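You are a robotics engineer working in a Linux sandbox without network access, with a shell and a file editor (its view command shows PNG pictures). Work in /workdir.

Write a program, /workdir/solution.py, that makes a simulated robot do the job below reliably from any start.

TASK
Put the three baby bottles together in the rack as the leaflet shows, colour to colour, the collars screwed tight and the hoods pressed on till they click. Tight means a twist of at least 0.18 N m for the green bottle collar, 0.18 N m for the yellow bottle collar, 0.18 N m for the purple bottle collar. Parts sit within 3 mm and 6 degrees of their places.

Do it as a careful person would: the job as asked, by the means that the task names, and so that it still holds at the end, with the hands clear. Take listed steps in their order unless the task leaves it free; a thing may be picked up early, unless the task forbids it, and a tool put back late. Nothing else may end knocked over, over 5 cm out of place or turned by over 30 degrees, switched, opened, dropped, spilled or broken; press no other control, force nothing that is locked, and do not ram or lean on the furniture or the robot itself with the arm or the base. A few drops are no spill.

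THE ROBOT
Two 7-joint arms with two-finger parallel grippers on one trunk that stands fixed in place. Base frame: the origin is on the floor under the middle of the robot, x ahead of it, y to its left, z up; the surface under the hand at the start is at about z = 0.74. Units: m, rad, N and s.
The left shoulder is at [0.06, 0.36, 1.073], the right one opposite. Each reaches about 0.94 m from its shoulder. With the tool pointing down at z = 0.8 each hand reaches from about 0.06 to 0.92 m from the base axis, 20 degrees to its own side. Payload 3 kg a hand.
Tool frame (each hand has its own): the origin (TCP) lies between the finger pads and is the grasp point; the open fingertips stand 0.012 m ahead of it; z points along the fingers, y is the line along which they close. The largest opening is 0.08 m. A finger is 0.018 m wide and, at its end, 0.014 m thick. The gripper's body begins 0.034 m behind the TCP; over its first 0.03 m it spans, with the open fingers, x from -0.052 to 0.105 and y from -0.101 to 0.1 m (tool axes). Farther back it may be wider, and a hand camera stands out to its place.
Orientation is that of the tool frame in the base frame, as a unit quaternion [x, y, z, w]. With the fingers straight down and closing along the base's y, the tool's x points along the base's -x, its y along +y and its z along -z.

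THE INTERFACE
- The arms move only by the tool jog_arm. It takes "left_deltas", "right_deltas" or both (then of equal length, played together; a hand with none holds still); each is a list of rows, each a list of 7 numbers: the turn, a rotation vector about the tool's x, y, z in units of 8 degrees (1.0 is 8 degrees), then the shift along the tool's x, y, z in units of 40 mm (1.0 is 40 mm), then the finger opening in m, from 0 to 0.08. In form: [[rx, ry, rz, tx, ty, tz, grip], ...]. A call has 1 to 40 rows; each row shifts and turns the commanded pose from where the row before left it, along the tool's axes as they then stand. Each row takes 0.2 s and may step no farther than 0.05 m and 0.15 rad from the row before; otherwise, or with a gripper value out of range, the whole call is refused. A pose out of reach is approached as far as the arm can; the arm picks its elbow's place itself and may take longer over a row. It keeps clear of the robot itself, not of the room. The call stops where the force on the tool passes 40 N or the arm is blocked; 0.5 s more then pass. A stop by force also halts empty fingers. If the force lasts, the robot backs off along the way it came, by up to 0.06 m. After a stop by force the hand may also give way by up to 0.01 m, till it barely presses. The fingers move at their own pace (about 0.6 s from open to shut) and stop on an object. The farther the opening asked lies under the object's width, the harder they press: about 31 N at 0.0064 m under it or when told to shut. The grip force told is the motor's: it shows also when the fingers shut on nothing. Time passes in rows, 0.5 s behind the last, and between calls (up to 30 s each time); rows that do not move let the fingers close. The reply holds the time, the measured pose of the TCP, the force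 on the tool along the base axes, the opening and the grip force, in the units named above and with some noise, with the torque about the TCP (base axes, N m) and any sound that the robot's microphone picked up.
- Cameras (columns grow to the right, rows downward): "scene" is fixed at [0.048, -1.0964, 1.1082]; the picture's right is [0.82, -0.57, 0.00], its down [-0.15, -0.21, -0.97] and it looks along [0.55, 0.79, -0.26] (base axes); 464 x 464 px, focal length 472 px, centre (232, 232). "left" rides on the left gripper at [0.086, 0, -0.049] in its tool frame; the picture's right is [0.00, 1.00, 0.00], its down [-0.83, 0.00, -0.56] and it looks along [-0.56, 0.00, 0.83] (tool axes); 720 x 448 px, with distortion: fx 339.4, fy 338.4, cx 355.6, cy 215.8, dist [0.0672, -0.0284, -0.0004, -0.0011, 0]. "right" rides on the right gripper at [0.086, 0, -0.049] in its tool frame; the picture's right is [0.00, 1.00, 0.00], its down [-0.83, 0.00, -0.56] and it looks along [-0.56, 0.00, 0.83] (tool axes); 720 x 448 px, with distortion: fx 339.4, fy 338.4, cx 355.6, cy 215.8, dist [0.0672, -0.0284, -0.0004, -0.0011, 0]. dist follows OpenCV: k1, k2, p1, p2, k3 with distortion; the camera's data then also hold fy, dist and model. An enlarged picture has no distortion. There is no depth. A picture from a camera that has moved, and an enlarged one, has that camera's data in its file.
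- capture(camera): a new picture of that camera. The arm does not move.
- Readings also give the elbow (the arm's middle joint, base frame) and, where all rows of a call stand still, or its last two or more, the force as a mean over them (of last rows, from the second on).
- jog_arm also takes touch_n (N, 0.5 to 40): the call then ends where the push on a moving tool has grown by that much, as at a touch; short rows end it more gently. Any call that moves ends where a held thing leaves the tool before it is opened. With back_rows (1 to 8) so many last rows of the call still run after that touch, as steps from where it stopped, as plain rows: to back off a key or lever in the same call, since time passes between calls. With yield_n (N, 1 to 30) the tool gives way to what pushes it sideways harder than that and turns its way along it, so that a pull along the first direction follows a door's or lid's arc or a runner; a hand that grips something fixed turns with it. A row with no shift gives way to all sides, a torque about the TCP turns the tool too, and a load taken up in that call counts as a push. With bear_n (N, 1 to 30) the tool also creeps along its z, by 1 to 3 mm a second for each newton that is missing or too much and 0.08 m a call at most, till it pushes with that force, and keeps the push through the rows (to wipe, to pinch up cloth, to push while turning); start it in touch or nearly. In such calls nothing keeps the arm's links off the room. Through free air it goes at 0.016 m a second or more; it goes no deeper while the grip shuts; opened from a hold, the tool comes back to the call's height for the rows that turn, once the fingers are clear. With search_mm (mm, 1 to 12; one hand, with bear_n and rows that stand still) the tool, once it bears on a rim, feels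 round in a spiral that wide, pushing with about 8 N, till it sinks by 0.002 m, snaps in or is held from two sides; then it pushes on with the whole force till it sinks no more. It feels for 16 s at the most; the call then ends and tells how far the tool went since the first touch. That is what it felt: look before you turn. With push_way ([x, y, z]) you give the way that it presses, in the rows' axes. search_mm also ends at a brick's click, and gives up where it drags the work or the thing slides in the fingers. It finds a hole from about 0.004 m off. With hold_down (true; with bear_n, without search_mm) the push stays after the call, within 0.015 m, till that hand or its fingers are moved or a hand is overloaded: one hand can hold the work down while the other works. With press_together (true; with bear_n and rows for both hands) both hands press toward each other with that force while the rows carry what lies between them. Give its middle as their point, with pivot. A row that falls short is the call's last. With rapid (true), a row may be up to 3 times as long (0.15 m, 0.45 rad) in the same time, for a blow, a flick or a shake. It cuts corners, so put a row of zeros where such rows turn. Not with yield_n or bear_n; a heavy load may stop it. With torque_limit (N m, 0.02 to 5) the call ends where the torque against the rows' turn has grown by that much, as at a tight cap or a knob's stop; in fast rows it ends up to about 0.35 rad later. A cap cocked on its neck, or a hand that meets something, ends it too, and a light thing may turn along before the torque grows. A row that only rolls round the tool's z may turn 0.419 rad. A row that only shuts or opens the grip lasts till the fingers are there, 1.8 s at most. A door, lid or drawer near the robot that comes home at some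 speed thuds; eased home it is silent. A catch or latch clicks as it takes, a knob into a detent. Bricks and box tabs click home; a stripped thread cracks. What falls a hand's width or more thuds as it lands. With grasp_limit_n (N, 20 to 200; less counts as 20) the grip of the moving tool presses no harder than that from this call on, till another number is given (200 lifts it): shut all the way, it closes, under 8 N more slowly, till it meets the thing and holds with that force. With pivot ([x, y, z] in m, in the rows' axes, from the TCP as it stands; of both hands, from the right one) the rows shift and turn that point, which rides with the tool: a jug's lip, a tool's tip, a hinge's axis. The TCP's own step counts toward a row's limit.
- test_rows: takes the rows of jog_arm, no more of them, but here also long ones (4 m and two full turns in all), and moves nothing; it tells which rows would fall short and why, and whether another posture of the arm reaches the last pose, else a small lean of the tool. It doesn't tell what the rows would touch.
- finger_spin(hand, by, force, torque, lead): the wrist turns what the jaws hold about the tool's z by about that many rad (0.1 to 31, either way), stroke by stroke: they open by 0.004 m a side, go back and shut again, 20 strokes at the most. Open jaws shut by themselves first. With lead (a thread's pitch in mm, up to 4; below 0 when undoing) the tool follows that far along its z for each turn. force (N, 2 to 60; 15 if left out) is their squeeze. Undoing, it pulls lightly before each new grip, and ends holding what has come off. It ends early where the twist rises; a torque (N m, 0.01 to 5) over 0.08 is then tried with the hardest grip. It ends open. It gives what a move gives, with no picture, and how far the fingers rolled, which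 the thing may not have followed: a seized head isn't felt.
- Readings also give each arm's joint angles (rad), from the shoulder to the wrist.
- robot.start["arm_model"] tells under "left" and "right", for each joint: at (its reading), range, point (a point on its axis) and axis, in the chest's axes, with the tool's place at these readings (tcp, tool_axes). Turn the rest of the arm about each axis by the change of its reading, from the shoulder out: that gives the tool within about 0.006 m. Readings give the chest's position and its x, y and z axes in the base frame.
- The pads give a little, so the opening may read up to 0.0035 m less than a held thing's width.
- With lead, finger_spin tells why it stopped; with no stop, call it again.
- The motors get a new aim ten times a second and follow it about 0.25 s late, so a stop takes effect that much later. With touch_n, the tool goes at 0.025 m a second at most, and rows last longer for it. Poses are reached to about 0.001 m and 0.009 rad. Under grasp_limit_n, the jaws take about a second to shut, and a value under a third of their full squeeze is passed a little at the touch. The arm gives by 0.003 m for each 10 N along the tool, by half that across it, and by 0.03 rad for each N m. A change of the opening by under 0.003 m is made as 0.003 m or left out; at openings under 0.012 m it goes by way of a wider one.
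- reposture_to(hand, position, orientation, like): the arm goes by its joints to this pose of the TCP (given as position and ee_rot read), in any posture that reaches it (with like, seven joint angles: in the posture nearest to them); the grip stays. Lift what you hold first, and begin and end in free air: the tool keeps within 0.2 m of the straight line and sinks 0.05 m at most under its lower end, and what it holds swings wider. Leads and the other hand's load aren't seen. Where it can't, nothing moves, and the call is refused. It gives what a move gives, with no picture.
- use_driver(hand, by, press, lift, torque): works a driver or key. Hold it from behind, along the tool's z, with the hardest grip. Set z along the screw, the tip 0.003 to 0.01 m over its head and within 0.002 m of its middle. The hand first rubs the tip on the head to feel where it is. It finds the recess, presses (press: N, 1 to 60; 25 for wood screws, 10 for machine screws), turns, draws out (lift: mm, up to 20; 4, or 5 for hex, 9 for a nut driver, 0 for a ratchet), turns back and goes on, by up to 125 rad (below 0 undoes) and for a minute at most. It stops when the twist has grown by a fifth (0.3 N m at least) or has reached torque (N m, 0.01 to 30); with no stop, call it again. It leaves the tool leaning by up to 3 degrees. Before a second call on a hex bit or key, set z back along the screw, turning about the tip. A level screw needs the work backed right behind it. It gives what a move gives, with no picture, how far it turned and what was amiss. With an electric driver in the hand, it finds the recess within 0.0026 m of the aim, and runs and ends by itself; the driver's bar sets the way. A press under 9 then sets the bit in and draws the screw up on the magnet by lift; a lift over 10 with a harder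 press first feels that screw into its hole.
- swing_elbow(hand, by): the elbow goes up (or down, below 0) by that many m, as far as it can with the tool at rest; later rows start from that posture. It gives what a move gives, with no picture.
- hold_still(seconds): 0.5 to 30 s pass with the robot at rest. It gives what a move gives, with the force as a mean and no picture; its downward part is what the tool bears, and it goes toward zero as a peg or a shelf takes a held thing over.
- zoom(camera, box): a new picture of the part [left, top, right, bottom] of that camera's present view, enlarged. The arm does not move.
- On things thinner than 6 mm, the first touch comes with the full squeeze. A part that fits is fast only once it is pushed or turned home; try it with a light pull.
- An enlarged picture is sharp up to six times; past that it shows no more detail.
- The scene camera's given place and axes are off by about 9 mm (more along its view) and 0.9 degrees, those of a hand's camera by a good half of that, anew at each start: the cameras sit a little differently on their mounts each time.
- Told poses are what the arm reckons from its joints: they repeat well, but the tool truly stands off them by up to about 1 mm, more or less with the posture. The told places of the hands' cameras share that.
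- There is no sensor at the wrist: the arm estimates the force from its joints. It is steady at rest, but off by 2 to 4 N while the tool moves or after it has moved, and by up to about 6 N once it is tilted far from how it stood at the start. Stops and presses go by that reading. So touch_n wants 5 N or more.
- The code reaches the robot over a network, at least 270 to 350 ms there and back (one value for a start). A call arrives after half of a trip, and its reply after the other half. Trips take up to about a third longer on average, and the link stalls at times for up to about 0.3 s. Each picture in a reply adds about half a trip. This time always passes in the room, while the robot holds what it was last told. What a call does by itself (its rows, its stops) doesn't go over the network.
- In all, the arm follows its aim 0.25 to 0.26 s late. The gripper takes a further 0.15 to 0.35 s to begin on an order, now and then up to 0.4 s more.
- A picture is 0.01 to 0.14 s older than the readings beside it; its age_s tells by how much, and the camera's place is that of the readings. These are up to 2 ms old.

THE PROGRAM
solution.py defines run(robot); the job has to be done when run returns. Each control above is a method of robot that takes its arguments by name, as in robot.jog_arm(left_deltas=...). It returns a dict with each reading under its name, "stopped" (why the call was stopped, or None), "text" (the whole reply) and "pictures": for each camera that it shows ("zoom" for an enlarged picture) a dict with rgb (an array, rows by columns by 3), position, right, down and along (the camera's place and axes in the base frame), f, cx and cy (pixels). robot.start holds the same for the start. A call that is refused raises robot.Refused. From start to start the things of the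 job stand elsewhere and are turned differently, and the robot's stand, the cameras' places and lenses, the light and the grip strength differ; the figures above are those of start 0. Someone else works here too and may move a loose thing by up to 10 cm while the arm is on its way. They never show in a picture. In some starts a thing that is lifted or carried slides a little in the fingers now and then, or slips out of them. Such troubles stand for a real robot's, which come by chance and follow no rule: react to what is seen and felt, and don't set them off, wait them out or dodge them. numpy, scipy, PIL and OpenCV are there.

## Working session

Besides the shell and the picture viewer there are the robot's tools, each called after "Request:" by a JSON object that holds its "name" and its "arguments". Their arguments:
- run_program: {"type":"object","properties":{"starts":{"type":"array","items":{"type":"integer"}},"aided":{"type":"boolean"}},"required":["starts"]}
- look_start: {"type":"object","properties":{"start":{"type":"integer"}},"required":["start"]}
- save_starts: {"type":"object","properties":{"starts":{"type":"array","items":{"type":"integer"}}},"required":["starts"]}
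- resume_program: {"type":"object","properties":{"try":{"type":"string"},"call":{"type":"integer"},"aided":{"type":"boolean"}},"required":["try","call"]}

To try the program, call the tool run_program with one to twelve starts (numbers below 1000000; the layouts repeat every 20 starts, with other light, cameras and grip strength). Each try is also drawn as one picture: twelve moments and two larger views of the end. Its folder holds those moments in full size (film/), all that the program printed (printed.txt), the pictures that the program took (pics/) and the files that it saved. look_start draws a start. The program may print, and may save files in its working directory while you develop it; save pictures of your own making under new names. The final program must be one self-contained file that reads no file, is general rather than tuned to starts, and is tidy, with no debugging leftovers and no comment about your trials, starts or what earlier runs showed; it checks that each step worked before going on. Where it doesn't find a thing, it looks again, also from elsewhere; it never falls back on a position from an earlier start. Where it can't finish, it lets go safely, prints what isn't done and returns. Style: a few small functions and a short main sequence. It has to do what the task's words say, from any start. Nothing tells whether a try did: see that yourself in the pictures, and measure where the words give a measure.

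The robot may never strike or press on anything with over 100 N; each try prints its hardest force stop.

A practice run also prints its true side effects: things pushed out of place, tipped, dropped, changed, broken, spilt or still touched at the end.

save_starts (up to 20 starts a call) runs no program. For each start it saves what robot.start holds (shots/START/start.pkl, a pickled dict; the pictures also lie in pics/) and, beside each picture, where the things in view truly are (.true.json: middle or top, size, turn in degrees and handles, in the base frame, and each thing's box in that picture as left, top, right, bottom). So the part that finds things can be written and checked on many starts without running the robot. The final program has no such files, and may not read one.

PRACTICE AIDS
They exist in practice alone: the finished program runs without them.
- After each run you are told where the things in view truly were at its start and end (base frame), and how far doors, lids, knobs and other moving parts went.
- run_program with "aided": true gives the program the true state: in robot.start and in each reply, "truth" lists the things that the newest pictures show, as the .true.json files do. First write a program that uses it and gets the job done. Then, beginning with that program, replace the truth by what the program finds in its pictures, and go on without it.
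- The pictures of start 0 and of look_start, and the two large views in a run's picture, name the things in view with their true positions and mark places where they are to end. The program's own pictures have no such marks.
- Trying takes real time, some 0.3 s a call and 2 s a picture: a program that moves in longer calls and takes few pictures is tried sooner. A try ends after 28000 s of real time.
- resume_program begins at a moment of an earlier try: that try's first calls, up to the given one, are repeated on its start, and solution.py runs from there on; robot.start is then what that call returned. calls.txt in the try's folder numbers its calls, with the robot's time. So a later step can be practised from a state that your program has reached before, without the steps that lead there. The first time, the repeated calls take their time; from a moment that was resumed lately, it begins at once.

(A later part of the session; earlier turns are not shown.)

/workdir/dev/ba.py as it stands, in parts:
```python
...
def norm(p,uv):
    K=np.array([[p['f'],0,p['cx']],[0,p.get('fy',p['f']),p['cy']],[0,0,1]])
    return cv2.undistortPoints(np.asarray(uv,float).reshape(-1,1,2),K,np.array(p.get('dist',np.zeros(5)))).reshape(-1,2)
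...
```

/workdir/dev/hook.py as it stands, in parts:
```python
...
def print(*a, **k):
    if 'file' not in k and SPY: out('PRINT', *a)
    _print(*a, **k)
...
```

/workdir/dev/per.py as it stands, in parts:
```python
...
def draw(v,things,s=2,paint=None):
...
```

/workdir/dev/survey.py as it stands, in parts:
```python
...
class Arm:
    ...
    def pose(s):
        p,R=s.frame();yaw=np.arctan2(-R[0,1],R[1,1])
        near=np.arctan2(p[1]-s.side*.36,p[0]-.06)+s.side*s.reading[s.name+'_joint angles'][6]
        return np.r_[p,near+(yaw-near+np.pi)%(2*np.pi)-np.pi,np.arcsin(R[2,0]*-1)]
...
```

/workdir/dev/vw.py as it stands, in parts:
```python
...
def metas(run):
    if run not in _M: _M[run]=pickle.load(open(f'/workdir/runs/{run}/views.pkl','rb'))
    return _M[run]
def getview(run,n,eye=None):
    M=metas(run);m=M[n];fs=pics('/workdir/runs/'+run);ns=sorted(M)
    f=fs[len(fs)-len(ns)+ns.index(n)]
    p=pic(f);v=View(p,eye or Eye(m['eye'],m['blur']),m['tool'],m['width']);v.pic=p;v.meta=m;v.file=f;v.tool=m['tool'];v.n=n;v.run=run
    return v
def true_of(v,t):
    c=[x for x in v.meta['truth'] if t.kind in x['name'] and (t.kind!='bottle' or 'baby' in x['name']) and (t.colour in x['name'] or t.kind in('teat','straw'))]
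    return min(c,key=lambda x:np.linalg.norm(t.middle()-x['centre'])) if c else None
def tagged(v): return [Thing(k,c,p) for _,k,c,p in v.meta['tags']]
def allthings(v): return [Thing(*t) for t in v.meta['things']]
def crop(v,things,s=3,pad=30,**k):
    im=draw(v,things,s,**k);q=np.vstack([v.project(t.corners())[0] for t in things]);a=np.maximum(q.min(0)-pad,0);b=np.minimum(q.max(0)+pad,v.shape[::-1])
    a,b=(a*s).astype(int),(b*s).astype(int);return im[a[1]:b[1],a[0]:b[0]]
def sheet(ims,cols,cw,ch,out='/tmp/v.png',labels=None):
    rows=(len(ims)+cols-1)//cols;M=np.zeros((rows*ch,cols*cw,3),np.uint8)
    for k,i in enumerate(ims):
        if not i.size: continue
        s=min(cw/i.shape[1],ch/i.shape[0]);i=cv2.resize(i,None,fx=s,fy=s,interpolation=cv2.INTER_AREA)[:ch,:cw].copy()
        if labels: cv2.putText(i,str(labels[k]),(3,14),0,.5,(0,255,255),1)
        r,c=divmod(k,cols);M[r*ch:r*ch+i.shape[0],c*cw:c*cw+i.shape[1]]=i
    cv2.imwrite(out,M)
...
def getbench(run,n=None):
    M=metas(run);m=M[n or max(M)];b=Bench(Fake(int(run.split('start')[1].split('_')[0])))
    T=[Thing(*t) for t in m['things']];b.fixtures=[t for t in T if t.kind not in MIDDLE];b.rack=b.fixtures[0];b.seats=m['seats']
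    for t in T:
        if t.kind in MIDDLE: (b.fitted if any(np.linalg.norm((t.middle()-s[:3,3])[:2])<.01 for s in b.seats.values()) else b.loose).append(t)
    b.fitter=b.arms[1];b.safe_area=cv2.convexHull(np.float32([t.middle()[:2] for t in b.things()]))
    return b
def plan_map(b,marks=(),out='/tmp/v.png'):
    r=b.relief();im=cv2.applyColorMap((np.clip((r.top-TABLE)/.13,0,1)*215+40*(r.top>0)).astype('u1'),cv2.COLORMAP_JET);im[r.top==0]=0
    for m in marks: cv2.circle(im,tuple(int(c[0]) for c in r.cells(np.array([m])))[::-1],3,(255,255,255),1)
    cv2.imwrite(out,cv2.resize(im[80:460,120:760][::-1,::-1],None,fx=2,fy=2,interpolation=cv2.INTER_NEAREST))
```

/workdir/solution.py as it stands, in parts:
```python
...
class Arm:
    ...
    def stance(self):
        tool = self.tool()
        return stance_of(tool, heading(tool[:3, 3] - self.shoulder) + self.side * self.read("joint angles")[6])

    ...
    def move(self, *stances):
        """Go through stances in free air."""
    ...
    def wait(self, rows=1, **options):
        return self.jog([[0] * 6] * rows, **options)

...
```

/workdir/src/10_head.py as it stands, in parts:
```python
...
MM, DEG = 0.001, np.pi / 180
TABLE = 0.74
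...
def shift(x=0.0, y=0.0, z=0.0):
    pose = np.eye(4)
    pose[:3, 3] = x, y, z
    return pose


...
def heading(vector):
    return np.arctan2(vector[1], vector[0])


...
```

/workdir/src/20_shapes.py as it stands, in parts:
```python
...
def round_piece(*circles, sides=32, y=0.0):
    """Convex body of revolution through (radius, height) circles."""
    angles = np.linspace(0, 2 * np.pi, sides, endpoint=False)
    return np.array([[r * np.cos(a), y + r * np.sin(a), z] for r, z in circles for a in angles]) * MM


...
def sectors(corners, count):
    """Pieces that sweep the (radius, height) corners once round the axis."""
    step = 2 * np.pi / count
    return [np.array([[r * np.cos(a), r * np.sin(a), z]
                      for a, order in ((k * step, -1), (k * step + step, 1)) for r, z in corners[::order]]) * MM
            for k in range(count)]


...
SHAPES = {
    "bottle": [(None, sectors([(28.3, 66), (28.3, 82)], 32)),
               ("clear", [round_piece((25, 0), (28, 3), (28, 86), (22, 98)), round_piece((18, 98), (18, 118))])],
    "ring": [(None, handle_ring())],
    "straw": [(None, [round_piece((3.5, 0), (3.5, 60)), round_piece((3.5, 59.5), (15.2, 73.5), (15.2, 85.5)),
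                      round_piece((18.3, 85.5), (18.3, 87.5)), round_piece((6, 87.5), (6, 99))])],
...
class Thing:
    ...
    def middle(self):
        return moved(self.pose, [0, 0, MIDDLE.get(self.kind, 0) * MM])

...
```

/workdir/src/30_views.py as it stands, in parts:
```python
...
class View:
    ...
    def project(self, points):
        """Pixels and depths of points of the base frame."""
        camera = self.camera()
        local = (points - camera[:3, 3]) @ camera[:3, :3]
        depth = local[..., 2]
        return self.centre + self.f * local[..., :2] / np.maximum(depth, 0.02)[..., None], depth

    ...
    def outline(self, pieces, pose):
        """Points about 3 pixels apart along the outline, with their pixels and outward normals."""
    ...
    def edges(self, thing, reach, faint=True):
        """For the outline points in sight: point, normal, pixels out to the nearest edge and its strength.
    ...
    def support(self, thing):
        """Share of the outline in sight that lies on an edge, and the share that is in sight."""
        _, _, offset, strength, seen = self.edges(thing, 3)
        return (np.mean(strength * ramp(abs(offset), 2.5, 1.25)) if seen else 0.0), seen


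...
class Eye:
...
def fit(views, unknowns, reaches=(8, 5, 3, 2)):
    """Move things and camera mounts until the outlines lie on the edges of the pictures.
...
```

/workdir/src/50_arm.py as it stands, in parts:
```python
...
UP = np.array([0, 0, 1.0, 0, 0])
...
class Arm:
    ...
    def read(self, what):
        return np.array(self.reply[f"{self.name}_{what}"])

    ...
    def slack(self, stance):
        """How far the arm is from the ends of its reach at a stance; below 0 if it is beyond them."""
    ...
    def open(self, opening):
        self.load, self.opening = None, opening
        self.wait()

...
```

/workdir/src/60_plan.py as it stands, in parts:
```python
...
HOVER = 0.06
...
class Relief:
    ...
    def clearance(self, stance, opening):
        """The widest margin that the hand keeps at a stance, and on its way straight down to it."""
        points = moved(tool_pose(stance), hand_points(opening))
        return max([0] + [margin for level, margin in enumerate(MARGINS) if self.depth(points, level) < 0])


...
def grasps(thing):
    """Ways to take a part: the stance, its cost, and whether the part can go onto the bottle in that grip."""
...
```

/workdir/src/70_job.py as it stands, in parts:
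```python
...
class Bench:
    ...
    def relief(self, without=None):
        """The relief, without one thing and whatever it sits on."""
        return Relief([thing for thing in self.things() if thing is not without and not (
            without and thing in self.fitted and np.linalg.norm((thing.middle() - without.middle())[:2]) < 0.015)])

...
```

```bash
cd /workdir && python dev/vw.py 024_start45 705 713 724 727 735 747 306 316 380
```

```text
(no output)
```

View /tmp/v.png

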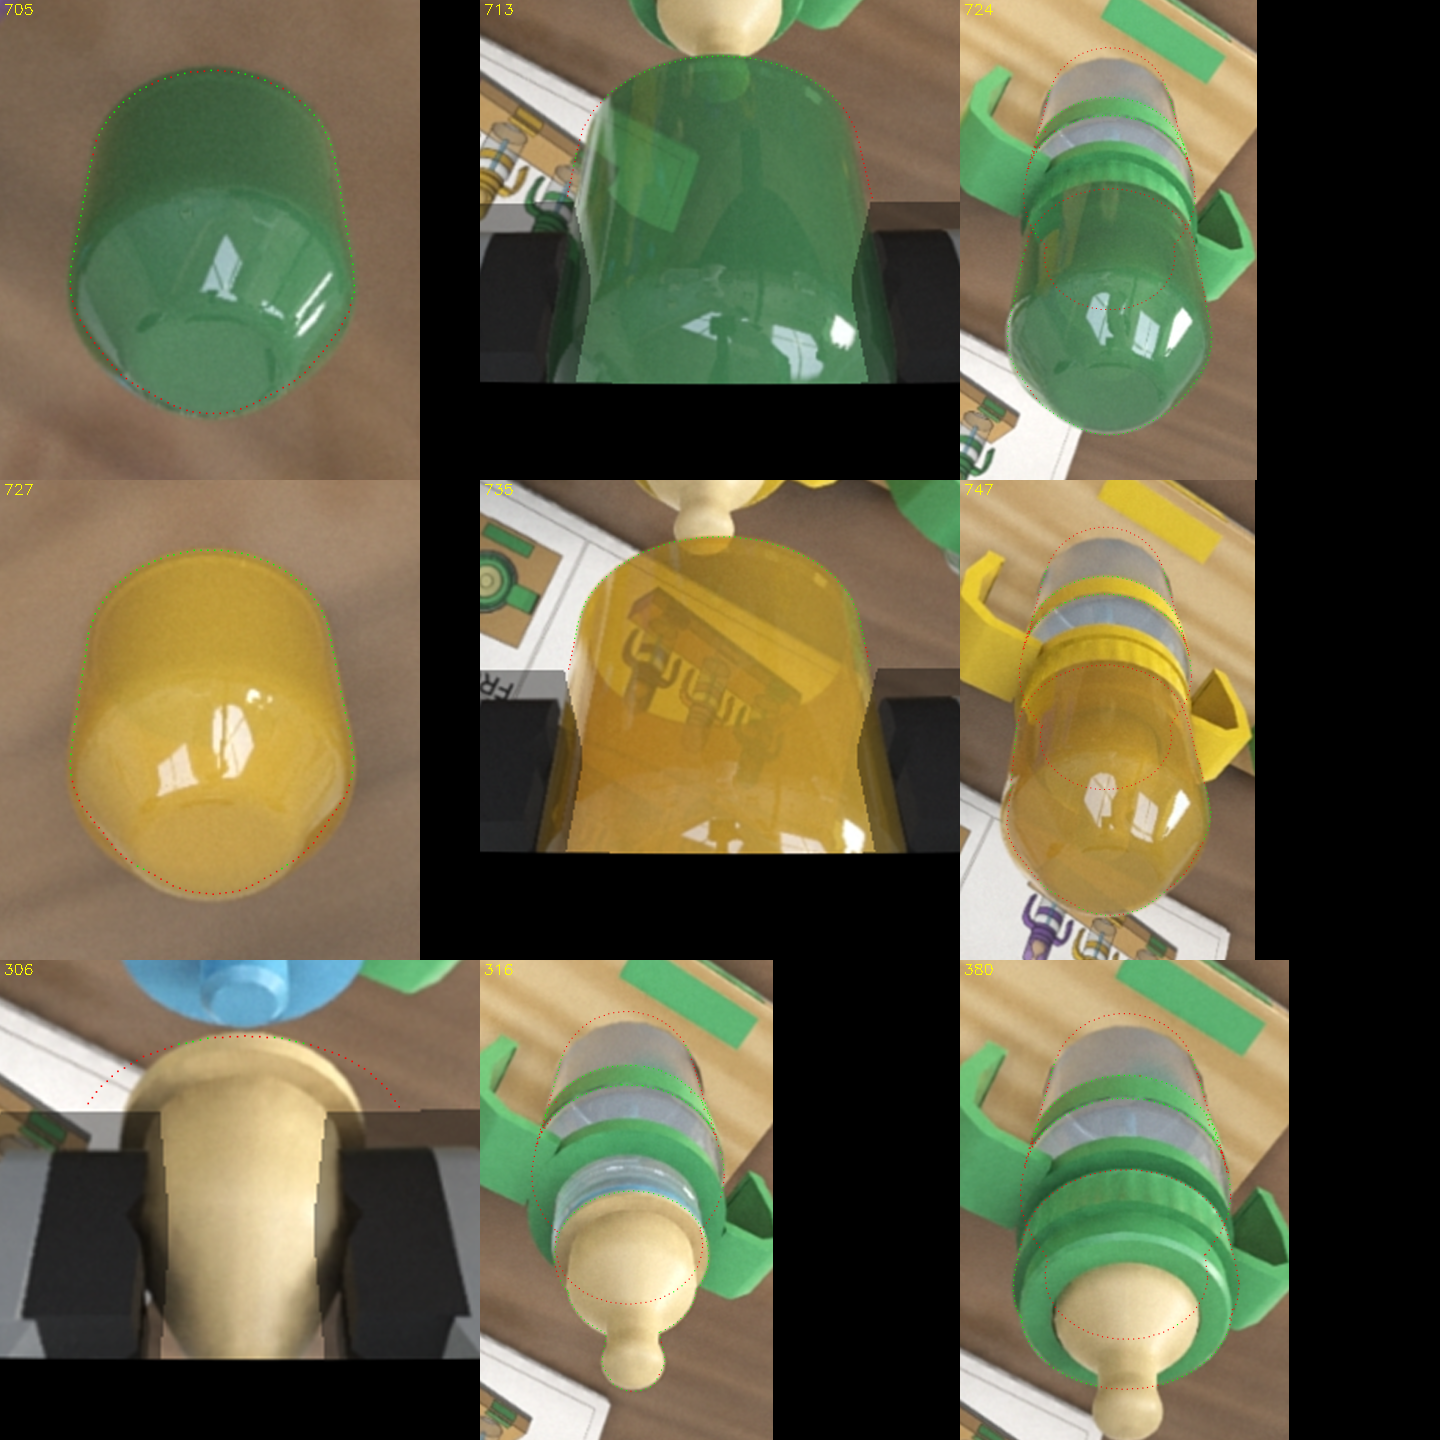

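```bash
cd /workdir && cat > /tmp/cal.py <<'EOF'
exec(open('/workdir/dev/vw.py').read())
from scipy.optimize import minimize
def collect(kind,runs,held=True):
    D=[]
    for run in runs:
        M=metas(run);ns=sorted(M);final=M[ns[-1]]
        for n in ns:
            m=M[n]
            for tag,k,c,p in m['tags']:
                if k==kind and tag=='follow': D.append((getview(run,n),Thing(k,c,p),'follow'))
                if k==kind and tag=='grip' and held: D.append((getview(run,n),Thing(*m['load']),'grip'))
            if m['hand']=='right' and not m['tags'] and n<35 and m['things']:
                e=[M[q]['eye'] for q in ns if M[q]['hand']=='right'][-1]
                v=getview(run,n,Eye(e,9))
                for t in allthings(v):
                    if t.kind==kind and v.support(t)[1]>.9 and v.support(t)[0]>.5: D.append((v,t,'study'))
    return D
def cost(D,reach=4):
    out={}
    for v,t,tag in D:
        P,n,o,s,_=v.edges(t,reach,False);out.setdefault(tag,[]).append(np.sum(s*np.log1p((o/.7)**2))/max(s.sum(),1))
    return {k:np.mean(x) for k,x in out.items()}
def refit(D):
    for v,t,tag in D: fit([v],{t:(shift(*t.middle()),np.array([.003,.003,0,0,0,0]))},(5,2))
def solve(kind,make,x0,D,rounds=4):
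    x=np.array(x0,float)
    for it in range(rounds*2):
        SHAPES[kind]=make(x);refit(D)
        # linearised joint step in (shape, xy of each)
        A=[];b=[];nx=len(x);N=np.eye(nx)*.02;R=np.zeros(nx)
        for v,t,tag in D:
            SHAPES[kind]=make(x);P,nr,o,s,_=v.edges(t,4,False)
            if len(P)<10: continue
            q=v.project(P)[0];J=[]
            def disp():
                pts=np.vstack([v.outline(g,t.pose)[1] for p,g in SHAPES[kind] if p!='clear']);nn=np.vstack([v.outline(g,t.pose)[2] for p,g in SHAPES[kind] if p!='clear'])
                k=np.argmin(np.linalg.norm(q[:,None]-pts[None],axis=2),1);return np.sum((pts[k]-q)*nn[k],1)
            for i in range(nx):
                d=np.zeros(nx);d[i]=.3;SHAPES[kind]=make(x+d);J.append(disp()/.3)
            SHAPES[kind]=make(x)
            for ax in (0,1):
                e=np.zeros(3);e[ax]=MM;J.append(np.sum((v.project(P+e)[0]-q)*nr,1))
            J=np.array(J).T;w=s/(1+o**2)/len(P)*10;H=(J.T*w)@J;g=(J.T*w)@o;H[nx:,nx:]+=np.eye(2)*1e-3
            K=H[:nx,nx:]@np.linalg.inv(H[nx:,nx:]);N+=H[:nx,:nx]-K@H[nx:,:nx];R+=g[:nx]-K@g[nx:]
        x+=np.linalg.solve(N,R);print(x.round(2),cost(D))
    return x
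runs=['024_start40','024_start42','024_start43','024_start45']
if 'h' in sys.argv:
    D=collect('hood',runs,False);print([d[2] for d in D],cost(D))
    solve('hood',lambda x:[(None,[round_piece((x[0],0),(x[1],x[2]),(x[3],41),(x[4],48))])],[24,23,33,18,11],D)
if 'b' in sys.argv:
    D=collect('bottle',runs);print(len(D),cost(D));clear=SHAPES['bottle'][1]
    solve('bottle',lambda x:[(None,sectors([(x[0],x[1]),(x[0],x[2])],32)),clear],[28.3,66,82],D,2)
    for v,t,tag in D: print(tag,v.meta['hand'],((t.middle()-true_of(v,t)['centre'])*1000).round(1),end=' | ')
EOF
sed -i 's/^if __name__==.__main__. and len(sys.argv)>2:/if sys.argv[0].endswith("vw.py"):/' dev/vw.py; python /tmp/cal.py h & python /tmp/cal.py b > /tmp/b.txt; wait; cat /tmp/b.txt
```

```text
['study', 'study', 'study', 'study', 'study', 'study', 'study', 'study', 'study', 'study', 'study', 'follow', 'follow', 'follow'] {'study': np.float64(0.5348801630082404), 'follow': np.float64(1.4203340279527235)}
[23.59 22.83 34.21 18.52 11.62] {'study': np.float64(0.2671231955122004), 'follow': np.float64(1.0420647238528662)}
[23.51 22.75 34.85 18.69 11.76] {'study': np.float64(0.18824875815422867), 'follow': np.float64(0.8976266709443989)}
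[23.48 22.74 35.08 18.75 11.79] {'study': np.float64(0.1864574835181431), 'follow': np.float64(0.8495529721235968)}
[23.47 22.72 35.21 18.78 11.81] {'study': np.float64(0.19204059355926395), 'follow': np.float64(0.8148550094402705)}
[23.48 22.71 35.3  18.78 11.8 ] {'study': np.float64(0.18999004382971993), 'follow': np.float64(0.8025454367153425)}
[23.48 22.7  35.37 18.78 11.79] {'study': np.float64(0.19109009476798794), 'follow': np.float64(0.8029194522203368)}
[23.49 22.69 35.41 18.77 11.79] {'study': np.float64(0.1963077044295165), 'follow': np.float64(0.8037584963084808)}
[23.49 22.68 35.46 18.76 11.79] {'study': np.float64(0.19583359081542773), 'follow': np.float64(0.8018505657076522)}
41 {'follow': np.float64(0.5218089658593916), 'grip': np.float64(2.130187579837839), 'study': np.float64(1.0364055797811578)}
[28.15 66.22 81.93] {'follow': np.float64(0.5246555320521818), 'grip': np.float64(1.3279974785365387), 'study': np.float64(0.5320614324824342)}
[28.01 66.4  81.91] {'follow': np.float64(0.5398071774413339), 'grip': np.float64(1.1838616560445439), 'study': np.float64(0.549688113087261)}
[27.9  66.54 81.92] {'follow': np.float64(0.5833715701964666), 'grip': np.float64(1.0650741938846262), 'study': np.float64(0.5325771866068252)}
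[27.79 66.66 81.95] {'follow': np.float64(0.6175786712129057), 'grip': np.float64(0.9914195265943425), 'study': np.float64(0.5079456735678373)}
follow left [-1.8  1.2  0. ] | grip left [-2.2  1.1  0.5] | follow right [-0.4 -0.7  0.1] | grip right [ 0.2 -0.1  0.5] | follow left [-2.3  0.5  0. ] | grip left [-1.1  1.2  0.2] | follow right [-0.3  0.1  0. ] | grip right [ 0.7 -0.2 -0.2] | follow right [ 0.1 -0.   0. ] | grip right [ 0.8 -0.2 -0.1] | study right [0.3 0.4 0. ] | follow left [ 0.  -0.6  0. ] | grip left [ 0.1 -0.6  0.9] | follow right [ 0.5 -0.3  0. ] | grip right [0.5 0.2 0. ] | follow right [ 0.3 -0.4  0. ] | grip right [1.  0.7 0. ] | follow left [-0.5 -1.2  0. ] | grip left [-0.5 -0.2 -0.1] | follow right [0.3 0.2 0. ] | grip right [ 0.5 -0.4  0.3] | follow right [ 0.6 -0.5  0. ] | grip right [0.8 0.  0.3] | follow left [-1.7  0.3  0. ] | grip left [-0.6  0.1  0. ] | follow right [ 0.4 -0.1  0. ] | grip right [0.9 0.3 0.4] | follow right [ 0. -0.  0.] | grip right [0.2 0.4 1. ] | follow left [-1.2  1.   0. ] | grip left [-0.8  1.8 -0.3] | follow right [-0.8 -0.4  0.1] | grip right [-0.   0.6 -0.2] | follow left [-1.6  1.5  0. ] | grip left [-1.1  1.4  0.4] | follow right [-0.4 -0.   0. ] | grip right [ 0.6  0.3 -0.4] | follow left [-1.6  1.   0. ] | grip left [-1.   1.  -0.5] | follow right [-0.4  0.1  0. ] | grip right [-0.   0.3 -0.1] | 
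```

```bash
cd /workdir && cat > /tmp/a.py <<'EOF'
exec(open('/tmp/cal.py').read())
SHAPES['bottle'][0]=(None,sectors([(27.8,66.6),(27.8,82)],32))
SHAPES['hood']=[(None,[round_piece((23.5,0),(22.7,35.4),(18.8,41),(11.8,48))])]
D=[d for d in collect('bottle',runs) if d[2]=='grip' and d[0].meta['hand']=='right'][::4]+collect('hood',runs,True)[-4:];refit(D)
ims=[]
for v,t,tag in D:
    im=draw(v,[],4);P,nr,o,s,_=v.edges(t,4,False);q=v.project(P)[0]
    for a,n,oo in zip(q,nr,o):
        cv2.line(im,tuple(((a+.5)*4).astype(int)),tuple(((a+n*oo*4+.5)*4).astype(int)),(0,0,255),1);cv2.circle(im,tuple(((a+.5)*4).astype(int)),1,(255,0,0),-1)
    a=((q.min(0)-15)*4).astype(int);b=((q.max(0)+15)*4).astype(int);ims.append(im[a[1]:b[1],a[0]:b[0]])
sheet(ims[:3]+ims[-3:],3,500,420)
EOF
python /tmp/a.py
```

```text
(no output)
```

View /tmp/v.png

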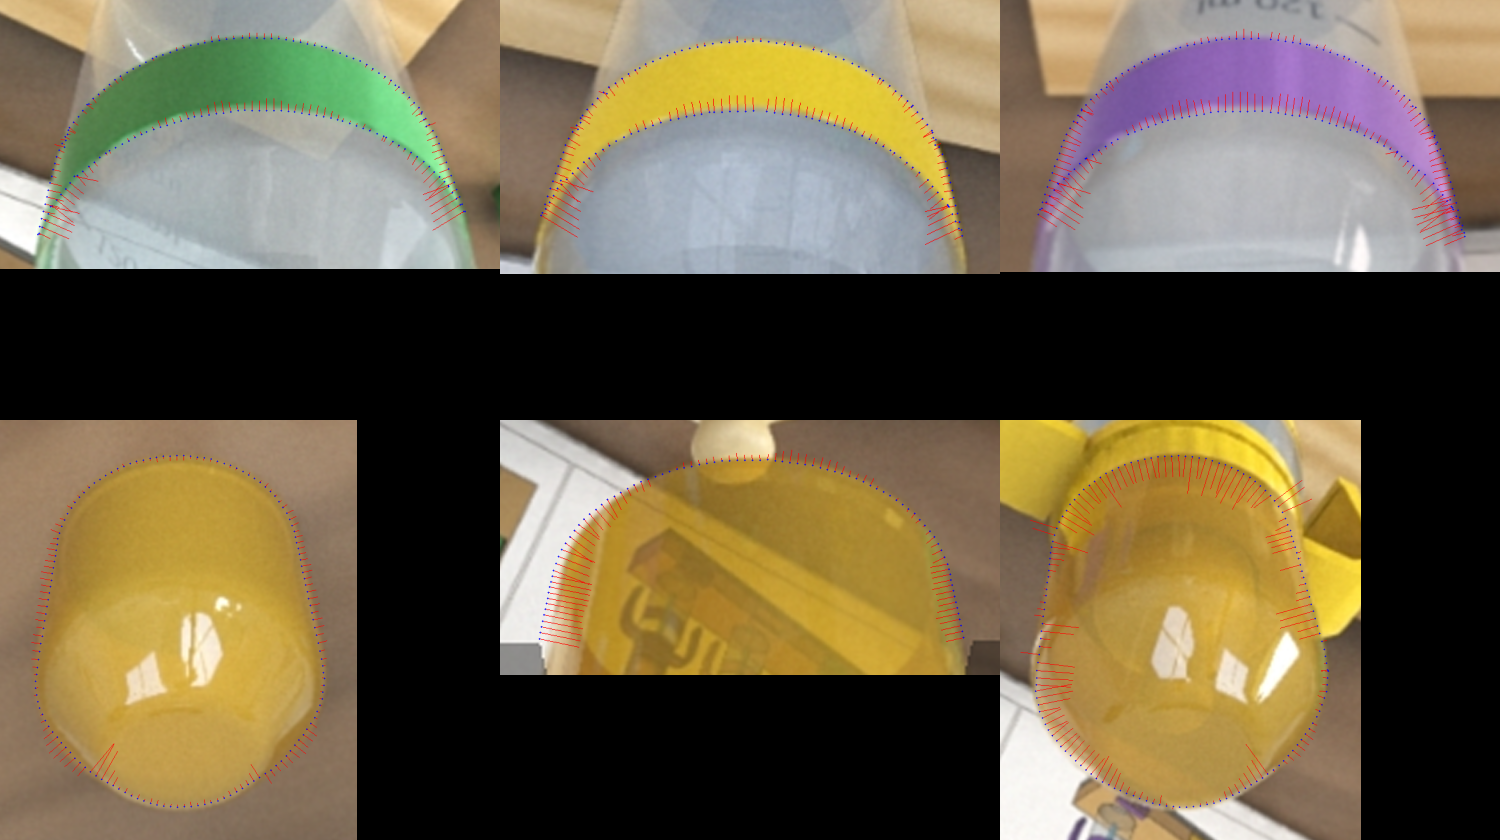

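```bash
cd /workdir && cat > /tmp/a.py <<'EOF'
exec(open('/workdir/dev/vw.py').read())
b=getbench('024_start42')
v=getview('024_start42',214);f=tagged(v)[0]
S=[t for t in b.loose if t.kind=='straw']
min(S,key=lambda t:np.linalg.norm(t.middle()-f.middle())).pose=f.pose
for t in S:
    rel=b.relief(without=t);print(t.middle(),np.degrees(heading(t.pose[:3,2])))
    for st,c,r in grasps(t):
        sl=[max(min(a.slack(s),a.slack(s+UP*HOVER)) for s in [st+[0,0,0,2*np.pi*k,0] for k in (-1,0,1)]) for a in b.arms]
        print('   ',np.degrees(st[3:]).round(),'z %.1f'%((st[2]-TABLE)*1000),round(c,2),r,np.round(sl,3),rel.clearance(st,.048))
plan_map(b)
EOF
python /tmp/a.py
```

```text
[ 0.5859 -0.2714  0.7507] 91.72382646380676
    [92.  0.] z 20.4 0.68 False [-1.     0.248] 0
    [92.  0.] z 18.6 1.0 False [-1.     0.247] 0
    [ 92. -15.] z 20.8 0.42 False [-1.     0.233] 0
    [ 92. -15.] z 18.3 1.26 False [-1.     0.247] 0
    [92. 15.] z 18.3 1.26 False [-1.     0.244] 0
    [ 92. -25.] z 21.0 0.24 True [-1.    0.22] 0
    [ 92. -25.] z 17.8 1.44 False [-1.     0.236] 0
    [92. 25.] z 17.8 1.44 False [-1.     0.246] 0
    [ 92. -35.] z 21.1 0.07 True [-1.     0.203] 0
    [ 92. -35.] z 17.0 1.61 False [-1.     0.222] 0
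    [92. 35.] z 17.0 1.61 False [-1.     0.251] 0
    [ 92. -45.] z 21.1 0.1 True [-1.     0.185] 0
    [272.   0.] z 20.4 2.08 False [0.012 0.248] 0
    [272.   0.] z 18.6 1.0 False [-0.031  0.247] 0
    [272. -15.] z 18.3 1.26 False [-0.076  0.244] 0
    [272.  15.] z 20.8 1.82 False [ 0.048 -1.   ] 0
    [272.  15.] z 18.3 1.26 False [0.006 0.247] 0
    [272. -25.] z 17.8 1.44 False [-0.108  0.246] 0
    [272.  25.] z 21.0 1.64 True [ 0.066 -1.   ] 0
    [272.  25.] z 17.8 1.44 False [0.025 0.236] 0
    [272. -35.] z 17.0 1.61 False [-0.141  0.251] 0
    [272.  35.] z 21.1 1.47 True [ 0.078 -1.   ] 0
    [272.  35.] z 17.0 1.61 False [ 0.039 -1.   ] 0
    [272. -45.] z 16.0 1.79 False [-0.174  0.241] 0
[ 0.6237 -0.3924  0.7519] 90.23051498896301
    [90.  0.] z 21.2 0.69 False [-1.     0.228] 0.01
    [90.  0.] z 19.9 1.0 False [-1.     0.226] 0.01
    [ 90. -15.] z 21.6 0.43 False [-1.     0.223] 0
    [ 90. -15.] z 19.6 1.26 False [-1.     0.226] 0.006
    [90. 15.] z 19.6 1.26 False [-1.     0.219] 0
    [ 90. -25.] z 21.8 0.25 True [-1.     0.216] 0
    [ 90. -25.] z 19.1 1.44 False [-1.     0.222] 0
    [90. 25.] z 19.1 1.44 False [-1.    0.21] 0
    [ 90. -35.] z 21.9 0.08 True [-1.     0.206] 0
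    [ 90. -35.] z 18.3 1.61 False [-1.     0.214] 0
    [90. 35.] z 18.3 1.61 False [-1.     0.198] 0
    [ 90. -45.] z 21.9 0.1 True [-1.     0.193] 0
    [270.   0.] z 21.2 2.09 False [-0.104  0.228] 0.01
    [270.   0.] z 19.9 1.0 False [-0.148  0.226] 0.01
    [270. -15.] z 19.6 1.26 False [-0.194  0.219] 0.006
    [270.  15.] z 21.6 1.82 False [-0.067  0.223] 0
    [270.  15.] z 19.6 1.26 False [-0.109  0.226] 0.006
    [270. -25.] z 19.1 1.44 False [-0.227  0.21 ] 0
    [270.  25.] z 21.8 1.65 True [-0.047  0.216] 0
    [270.  25.] z 19.1 1.44 False [-0.089  0.222] 0
    [270. -35.] z 18.3 1.61 False [-0.26   0.198] 0
    [270.  35.] z 21.9 1.47 True [-0.033  0.206] 0
    [270.  35.] z 18.3 1.61 False [-0.074  0.214] 0
    [270. -45.] z 17.3 1.79 False [-0.293  0.184] 0
[ 0.8236 -0.4139  0.7522] 54.51942993305069
    [55.  0.] z 21.4 0.69 False [-0.282  0.002] 0.025
    [55.  0.] z 20.2 1.0 False [-0.291  0.032] 0.025
    [ 55. -15.] z 21.8 0.43 False [-0.277 -0.03 ] 0
    [ 55. -15.] z 19.9 1.26 False [-0.283  0.002] 0.01
    [55. 15.] z 19.9 1.26 False [-0.302  0.055] 0.006
    [ 55. -25.] z 22.0 0.25 True [-0.277 -0.054] 0
    [ 55. -25.] z 19.3 1.44 False [-0.281 -0.021] 0.006
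    [55. 25.] z 19.3 1.44 False [-0.312  0.067] 0
    [ 55. -35.] z 22.1 0.08 True [-0.278 -0.079] 0
    [ 55. -35.] z 18.5 1.61 False [-0.281 -0.045] 0
    [55. 35.] z 18.5 1.61 False [-0.323  0.074] 0
    [ 55. -45.] z 22.1 0.09 True [-0.281 -0.105] 0
    [235.   0.] z 21.4 2.09 False [-0.282 -1.   ] 0
    [235.   0.] z 20.2 1.0 False [-0.291 -1.   ] 0.025
    [235. -15.] z 19.9 1.26 False [-0.302 -1.   ] 0.006
    [235.  15.] z 21.8 1.83 False [-0.277 -1.   ] 0
    [235.  15.] z 19.9 1.26 False [-0.283 -1.   ] 0.01
    [235. -25.] z 19.3 1.44 False [-0.312 -1.   ] 0
    [235.  25.] z 22.0 1.65 True [-0.277 -1.   ] 0
    [235.  25.] z 19.3 1.44 False [-0.281 -1.   ] 0.006
    [235. -35.] z 18.5 1.61 False [-0.323 -1.   ] 0
    [235.  35.] z 22.1 1.48 True [-0.278 -1.   ] 0
    [235.  35.] z 18.5 1.61 False [-0.281 -1.   ] 0
    [235. -45.] z 17.5 1.79 False [-0.335 -1.   ] 0
```

View /tmp/v.png

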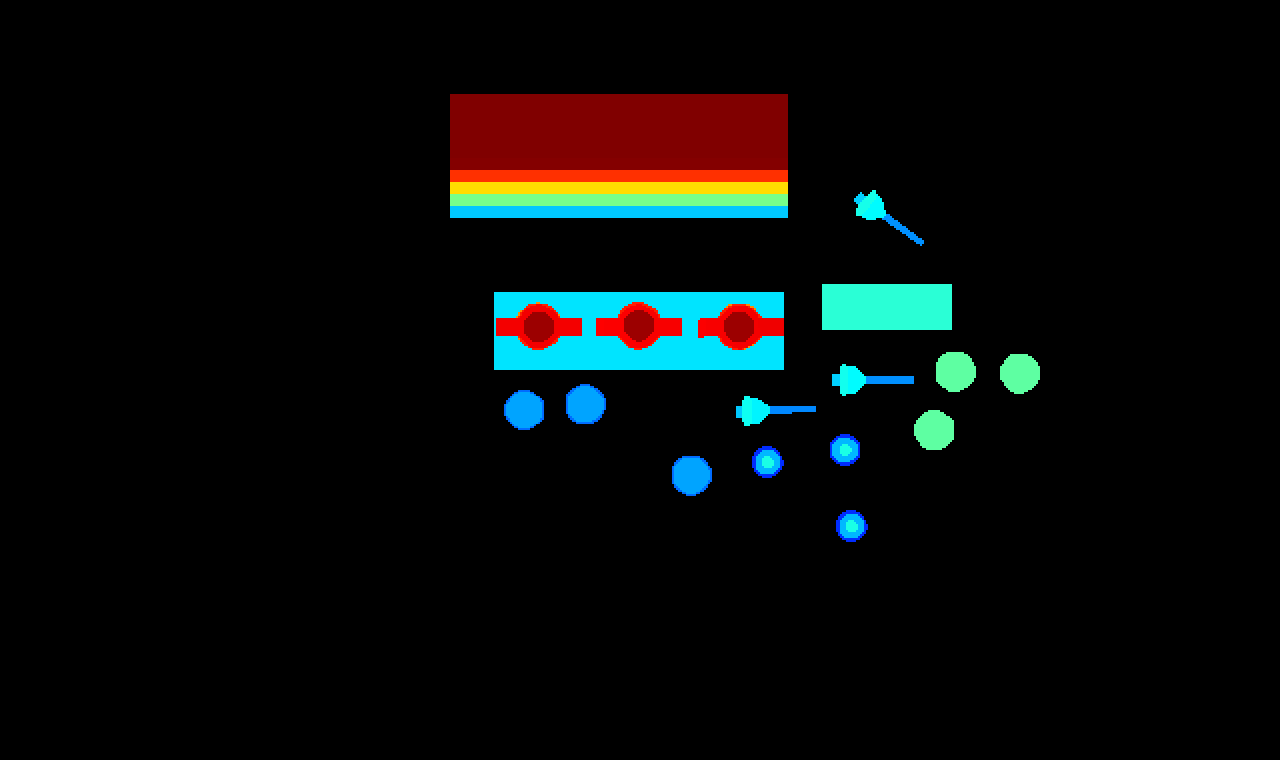

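```bash
cd /workdir && cat > dev/x_teat.py <<'EOF'
def LOG(*a): pass
def run(robot):
    arm=Arm(robot,'right');tr={}
    def teat():
        r=robot.capture(camera='right');return [(t['centre'],t.get('tilt')) for t in r['truth'] if 'teat' in t['name'] and abs(t['centre'][1]+.115)<.05]
    for pads,grip,lim in ((13,25,200),(13,23,200),(31,0,20),(31,8,200),(28,0,200)):
        arm.opening=.052;s=np.array([.445,-.115,TABLE+(pads+3)*MM,.5,0]);arm.move(arm.stance()*[1,1,0,1,1]+UP*.9,s+UP*.12,s+UP*.01);arm.move(s)
        arm.opening=grip*MM;arm.wait(grasp_limit_n=lim)
        print(pads,grip,lim,'w',arm.read('gripper_width'),'f',arm.read('gripper_force'),teat())
        arm.move(s+UP*.05,s+[.03,.03,.05,1,0],s+[0,0,.05,0,0]);print('   ',arm.read('gripper_width'),arm.read('gripper_force'),teat())
        arm.move(s+UP*.001);arm.open(.052);print('   ',arm.read('gripper_width'),arm.read('gripper_force'),teat());arm.move(s+UP*.1)
    arm.opening=.024;arm.wait();print('empty',arm.read('gripper_width'),arm.read('gripper_force'))
EOF
cat src/[1-5]*.py dev/x_teat.py > solution.py
```

```text
(no output)
```

Request:
{"name": "run_program", "arguments": {"starts": [40], "aided": true}}

```text
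start 40: the program ran to its end; ended at 83 s after 51 calls; force stops 0; side effects: none; picture: runs/025_start40/film.png
truly, at the start (base frame, m): green banded baby bottle middle [0.663, 0.317, 0.799], turned 114.0 degrees; green handle ring middle [0.586, 0.069, 0.765], turned 171.0 degrees; vent straw middle [0.346, -0.535, 0.752], turned -177.0 degrees; bottle teat middle [0.445, -0.115, 0.759], turned 170.0 degrees; yellow banded baby bottle middle [0.787, 0.221, 0.799], turned 149.0 degrees; yellow handle ring middle [0.404, 0.239, 0.765], turned 3.0 degrees; vent straw middle [0.734, -0.488, 0.752], turned 50.0 degrees; bottle teat middle [0.359, -0.359, 0.759], turned -69.0 degrees; purple banded baby bottle middle [0.45, 0.024, 0.799], turned -173.0 degrees; purple handle ring middle [0.41, 0.13, 0.765], turned -25.0 degrees; vent straw middle [0.437, -0.444, 0.752], turned 165.0 degrees; bottle teat middle [0.48, -0.278, 0.759], turned 55.0 degrees; green bottle collar middle [0.358, -0.093, 0.75], turned 122.0 degrees; green bottle hood middle [0.635, -0.678, 0.764], turned 49.0 degrees; yellow bottle collar middle [0.606, 0.181, 0.75], turned 172.0 degrees; yellow bottle hood middle [0.464, -0.561, 0.764], turned 70.0 degrees
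truly, at the end (base frame, m): green banded baby bottle middle [0.663, 0.317, 0.799], turned 114.0 degrees; green handle ring middle [0.586, 0.069, 0.765], turned 171.0 degrees; vent straw middle [0.346, -0.535, 0.752], turned -177.0 degrees; bottle teat middle [0.442, -0.117, 0.759], turned 174.0 degrees; yellow banded baby bottle middle [0.787, 0.221, 0.799], turned 149.0 degrees; yellow handle ring middle [0.404, 0.239, 0.765], turned 3.0 degrees; vent straw middle [0.734, -0.488, 0.752], turned 50.0 degrees; bottle teat middle [0.359, -0.359, 0.759], turned -69.0 degrees; purple banded baby bottle middle [0.45, 0.024, 0.799], turned -173.0 degrees; purple handle ring middle [0.41, 0.13, 0.765], turned -25.0 degrees; vent straw middle [0.437, -0.444, 0.752], turned 165.0 degrees; bottle teat middle [0.48, -0.278, 0.759], turned 55.0 degrees; green bottle collar middle [0.358, -0.093, 0.75], turned 122.0 degrees; green bottle hood middle [0.635, -0.678, 0.764], turned 49.0 degrees; yellow bottle collar middle [0.606, 0.181, 0.75], turned 172.0 degrees; yellow bottle hood middle [0.464, -0.561, 0.764], turned 70.0 degrees
13 25 200 w 0.0258 f 2.6 [([0.445, -0.115, 0.759], 0)]
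    0.0255 2.1 [([0.445, -0.115, 0.81], 1)]
    0.0516 0.0 [([0.444, -0.115, 0.759], 0)]
13 23 200 w 0.0241 f 4.4 [([0.444, -0.116, 0.759], 0)]
    0.0238 4.1 [([0.445, -0.115, 0.809], 1)]
    0.0519 0.0 [([0.444, -0.115, 0.759], 0)]
31 0 20 w 0.0081 f 19.8 [([0.444, -0.115, 0.759], 0)]
    0.0081 19.4 [([0.444, -0.114, 0.808], 0)]
    0.0516 0.1 [([0.444, -0.115, 0.759], 0)]
31 8 200 w 0.0101 f 12.3 [([0.444, -0.115, 0.759], 0)]
    0.0099 7.3 [([0.444, -0.115, 0.808], 0)]
    0.0519 0.1 [([0.444, -0.116, 0.759], 0)]
28 0 200 w 0.0093 f 30.8 [([0.444, -0.116, 0.759], 0)]
    0.009 31.1 [([0.442, -0.116, 0.807], 0)]
    0.0519 0.0 [([0.442, -0.117, 0.759], 0)]
empty 0.0238 0.0
```

```bash
cd /workdir && python - <<'EOF'
import glob,cv2,numpy as np
fs=[f for f in sorted(glob.glob('runs/025_start40/pics/*right.png')) if '/000' not in f]
print(len(fs))
ims=[cv2.resize(cv2.imread(f)[230:448,210:510],None,fx=1.6,fy=1.6) for f in fs[1::3]]+[cv2.resize(cv2.imread(fs[8])[230:448,210:510],None,fx=1.6,fy=1.6)]
cv2.imwrite('/tmp/v.png',np.vstack([np.hstack(ims[:3]),np.hstack(ims[3:6])]))
EOF
```

```text
15
```

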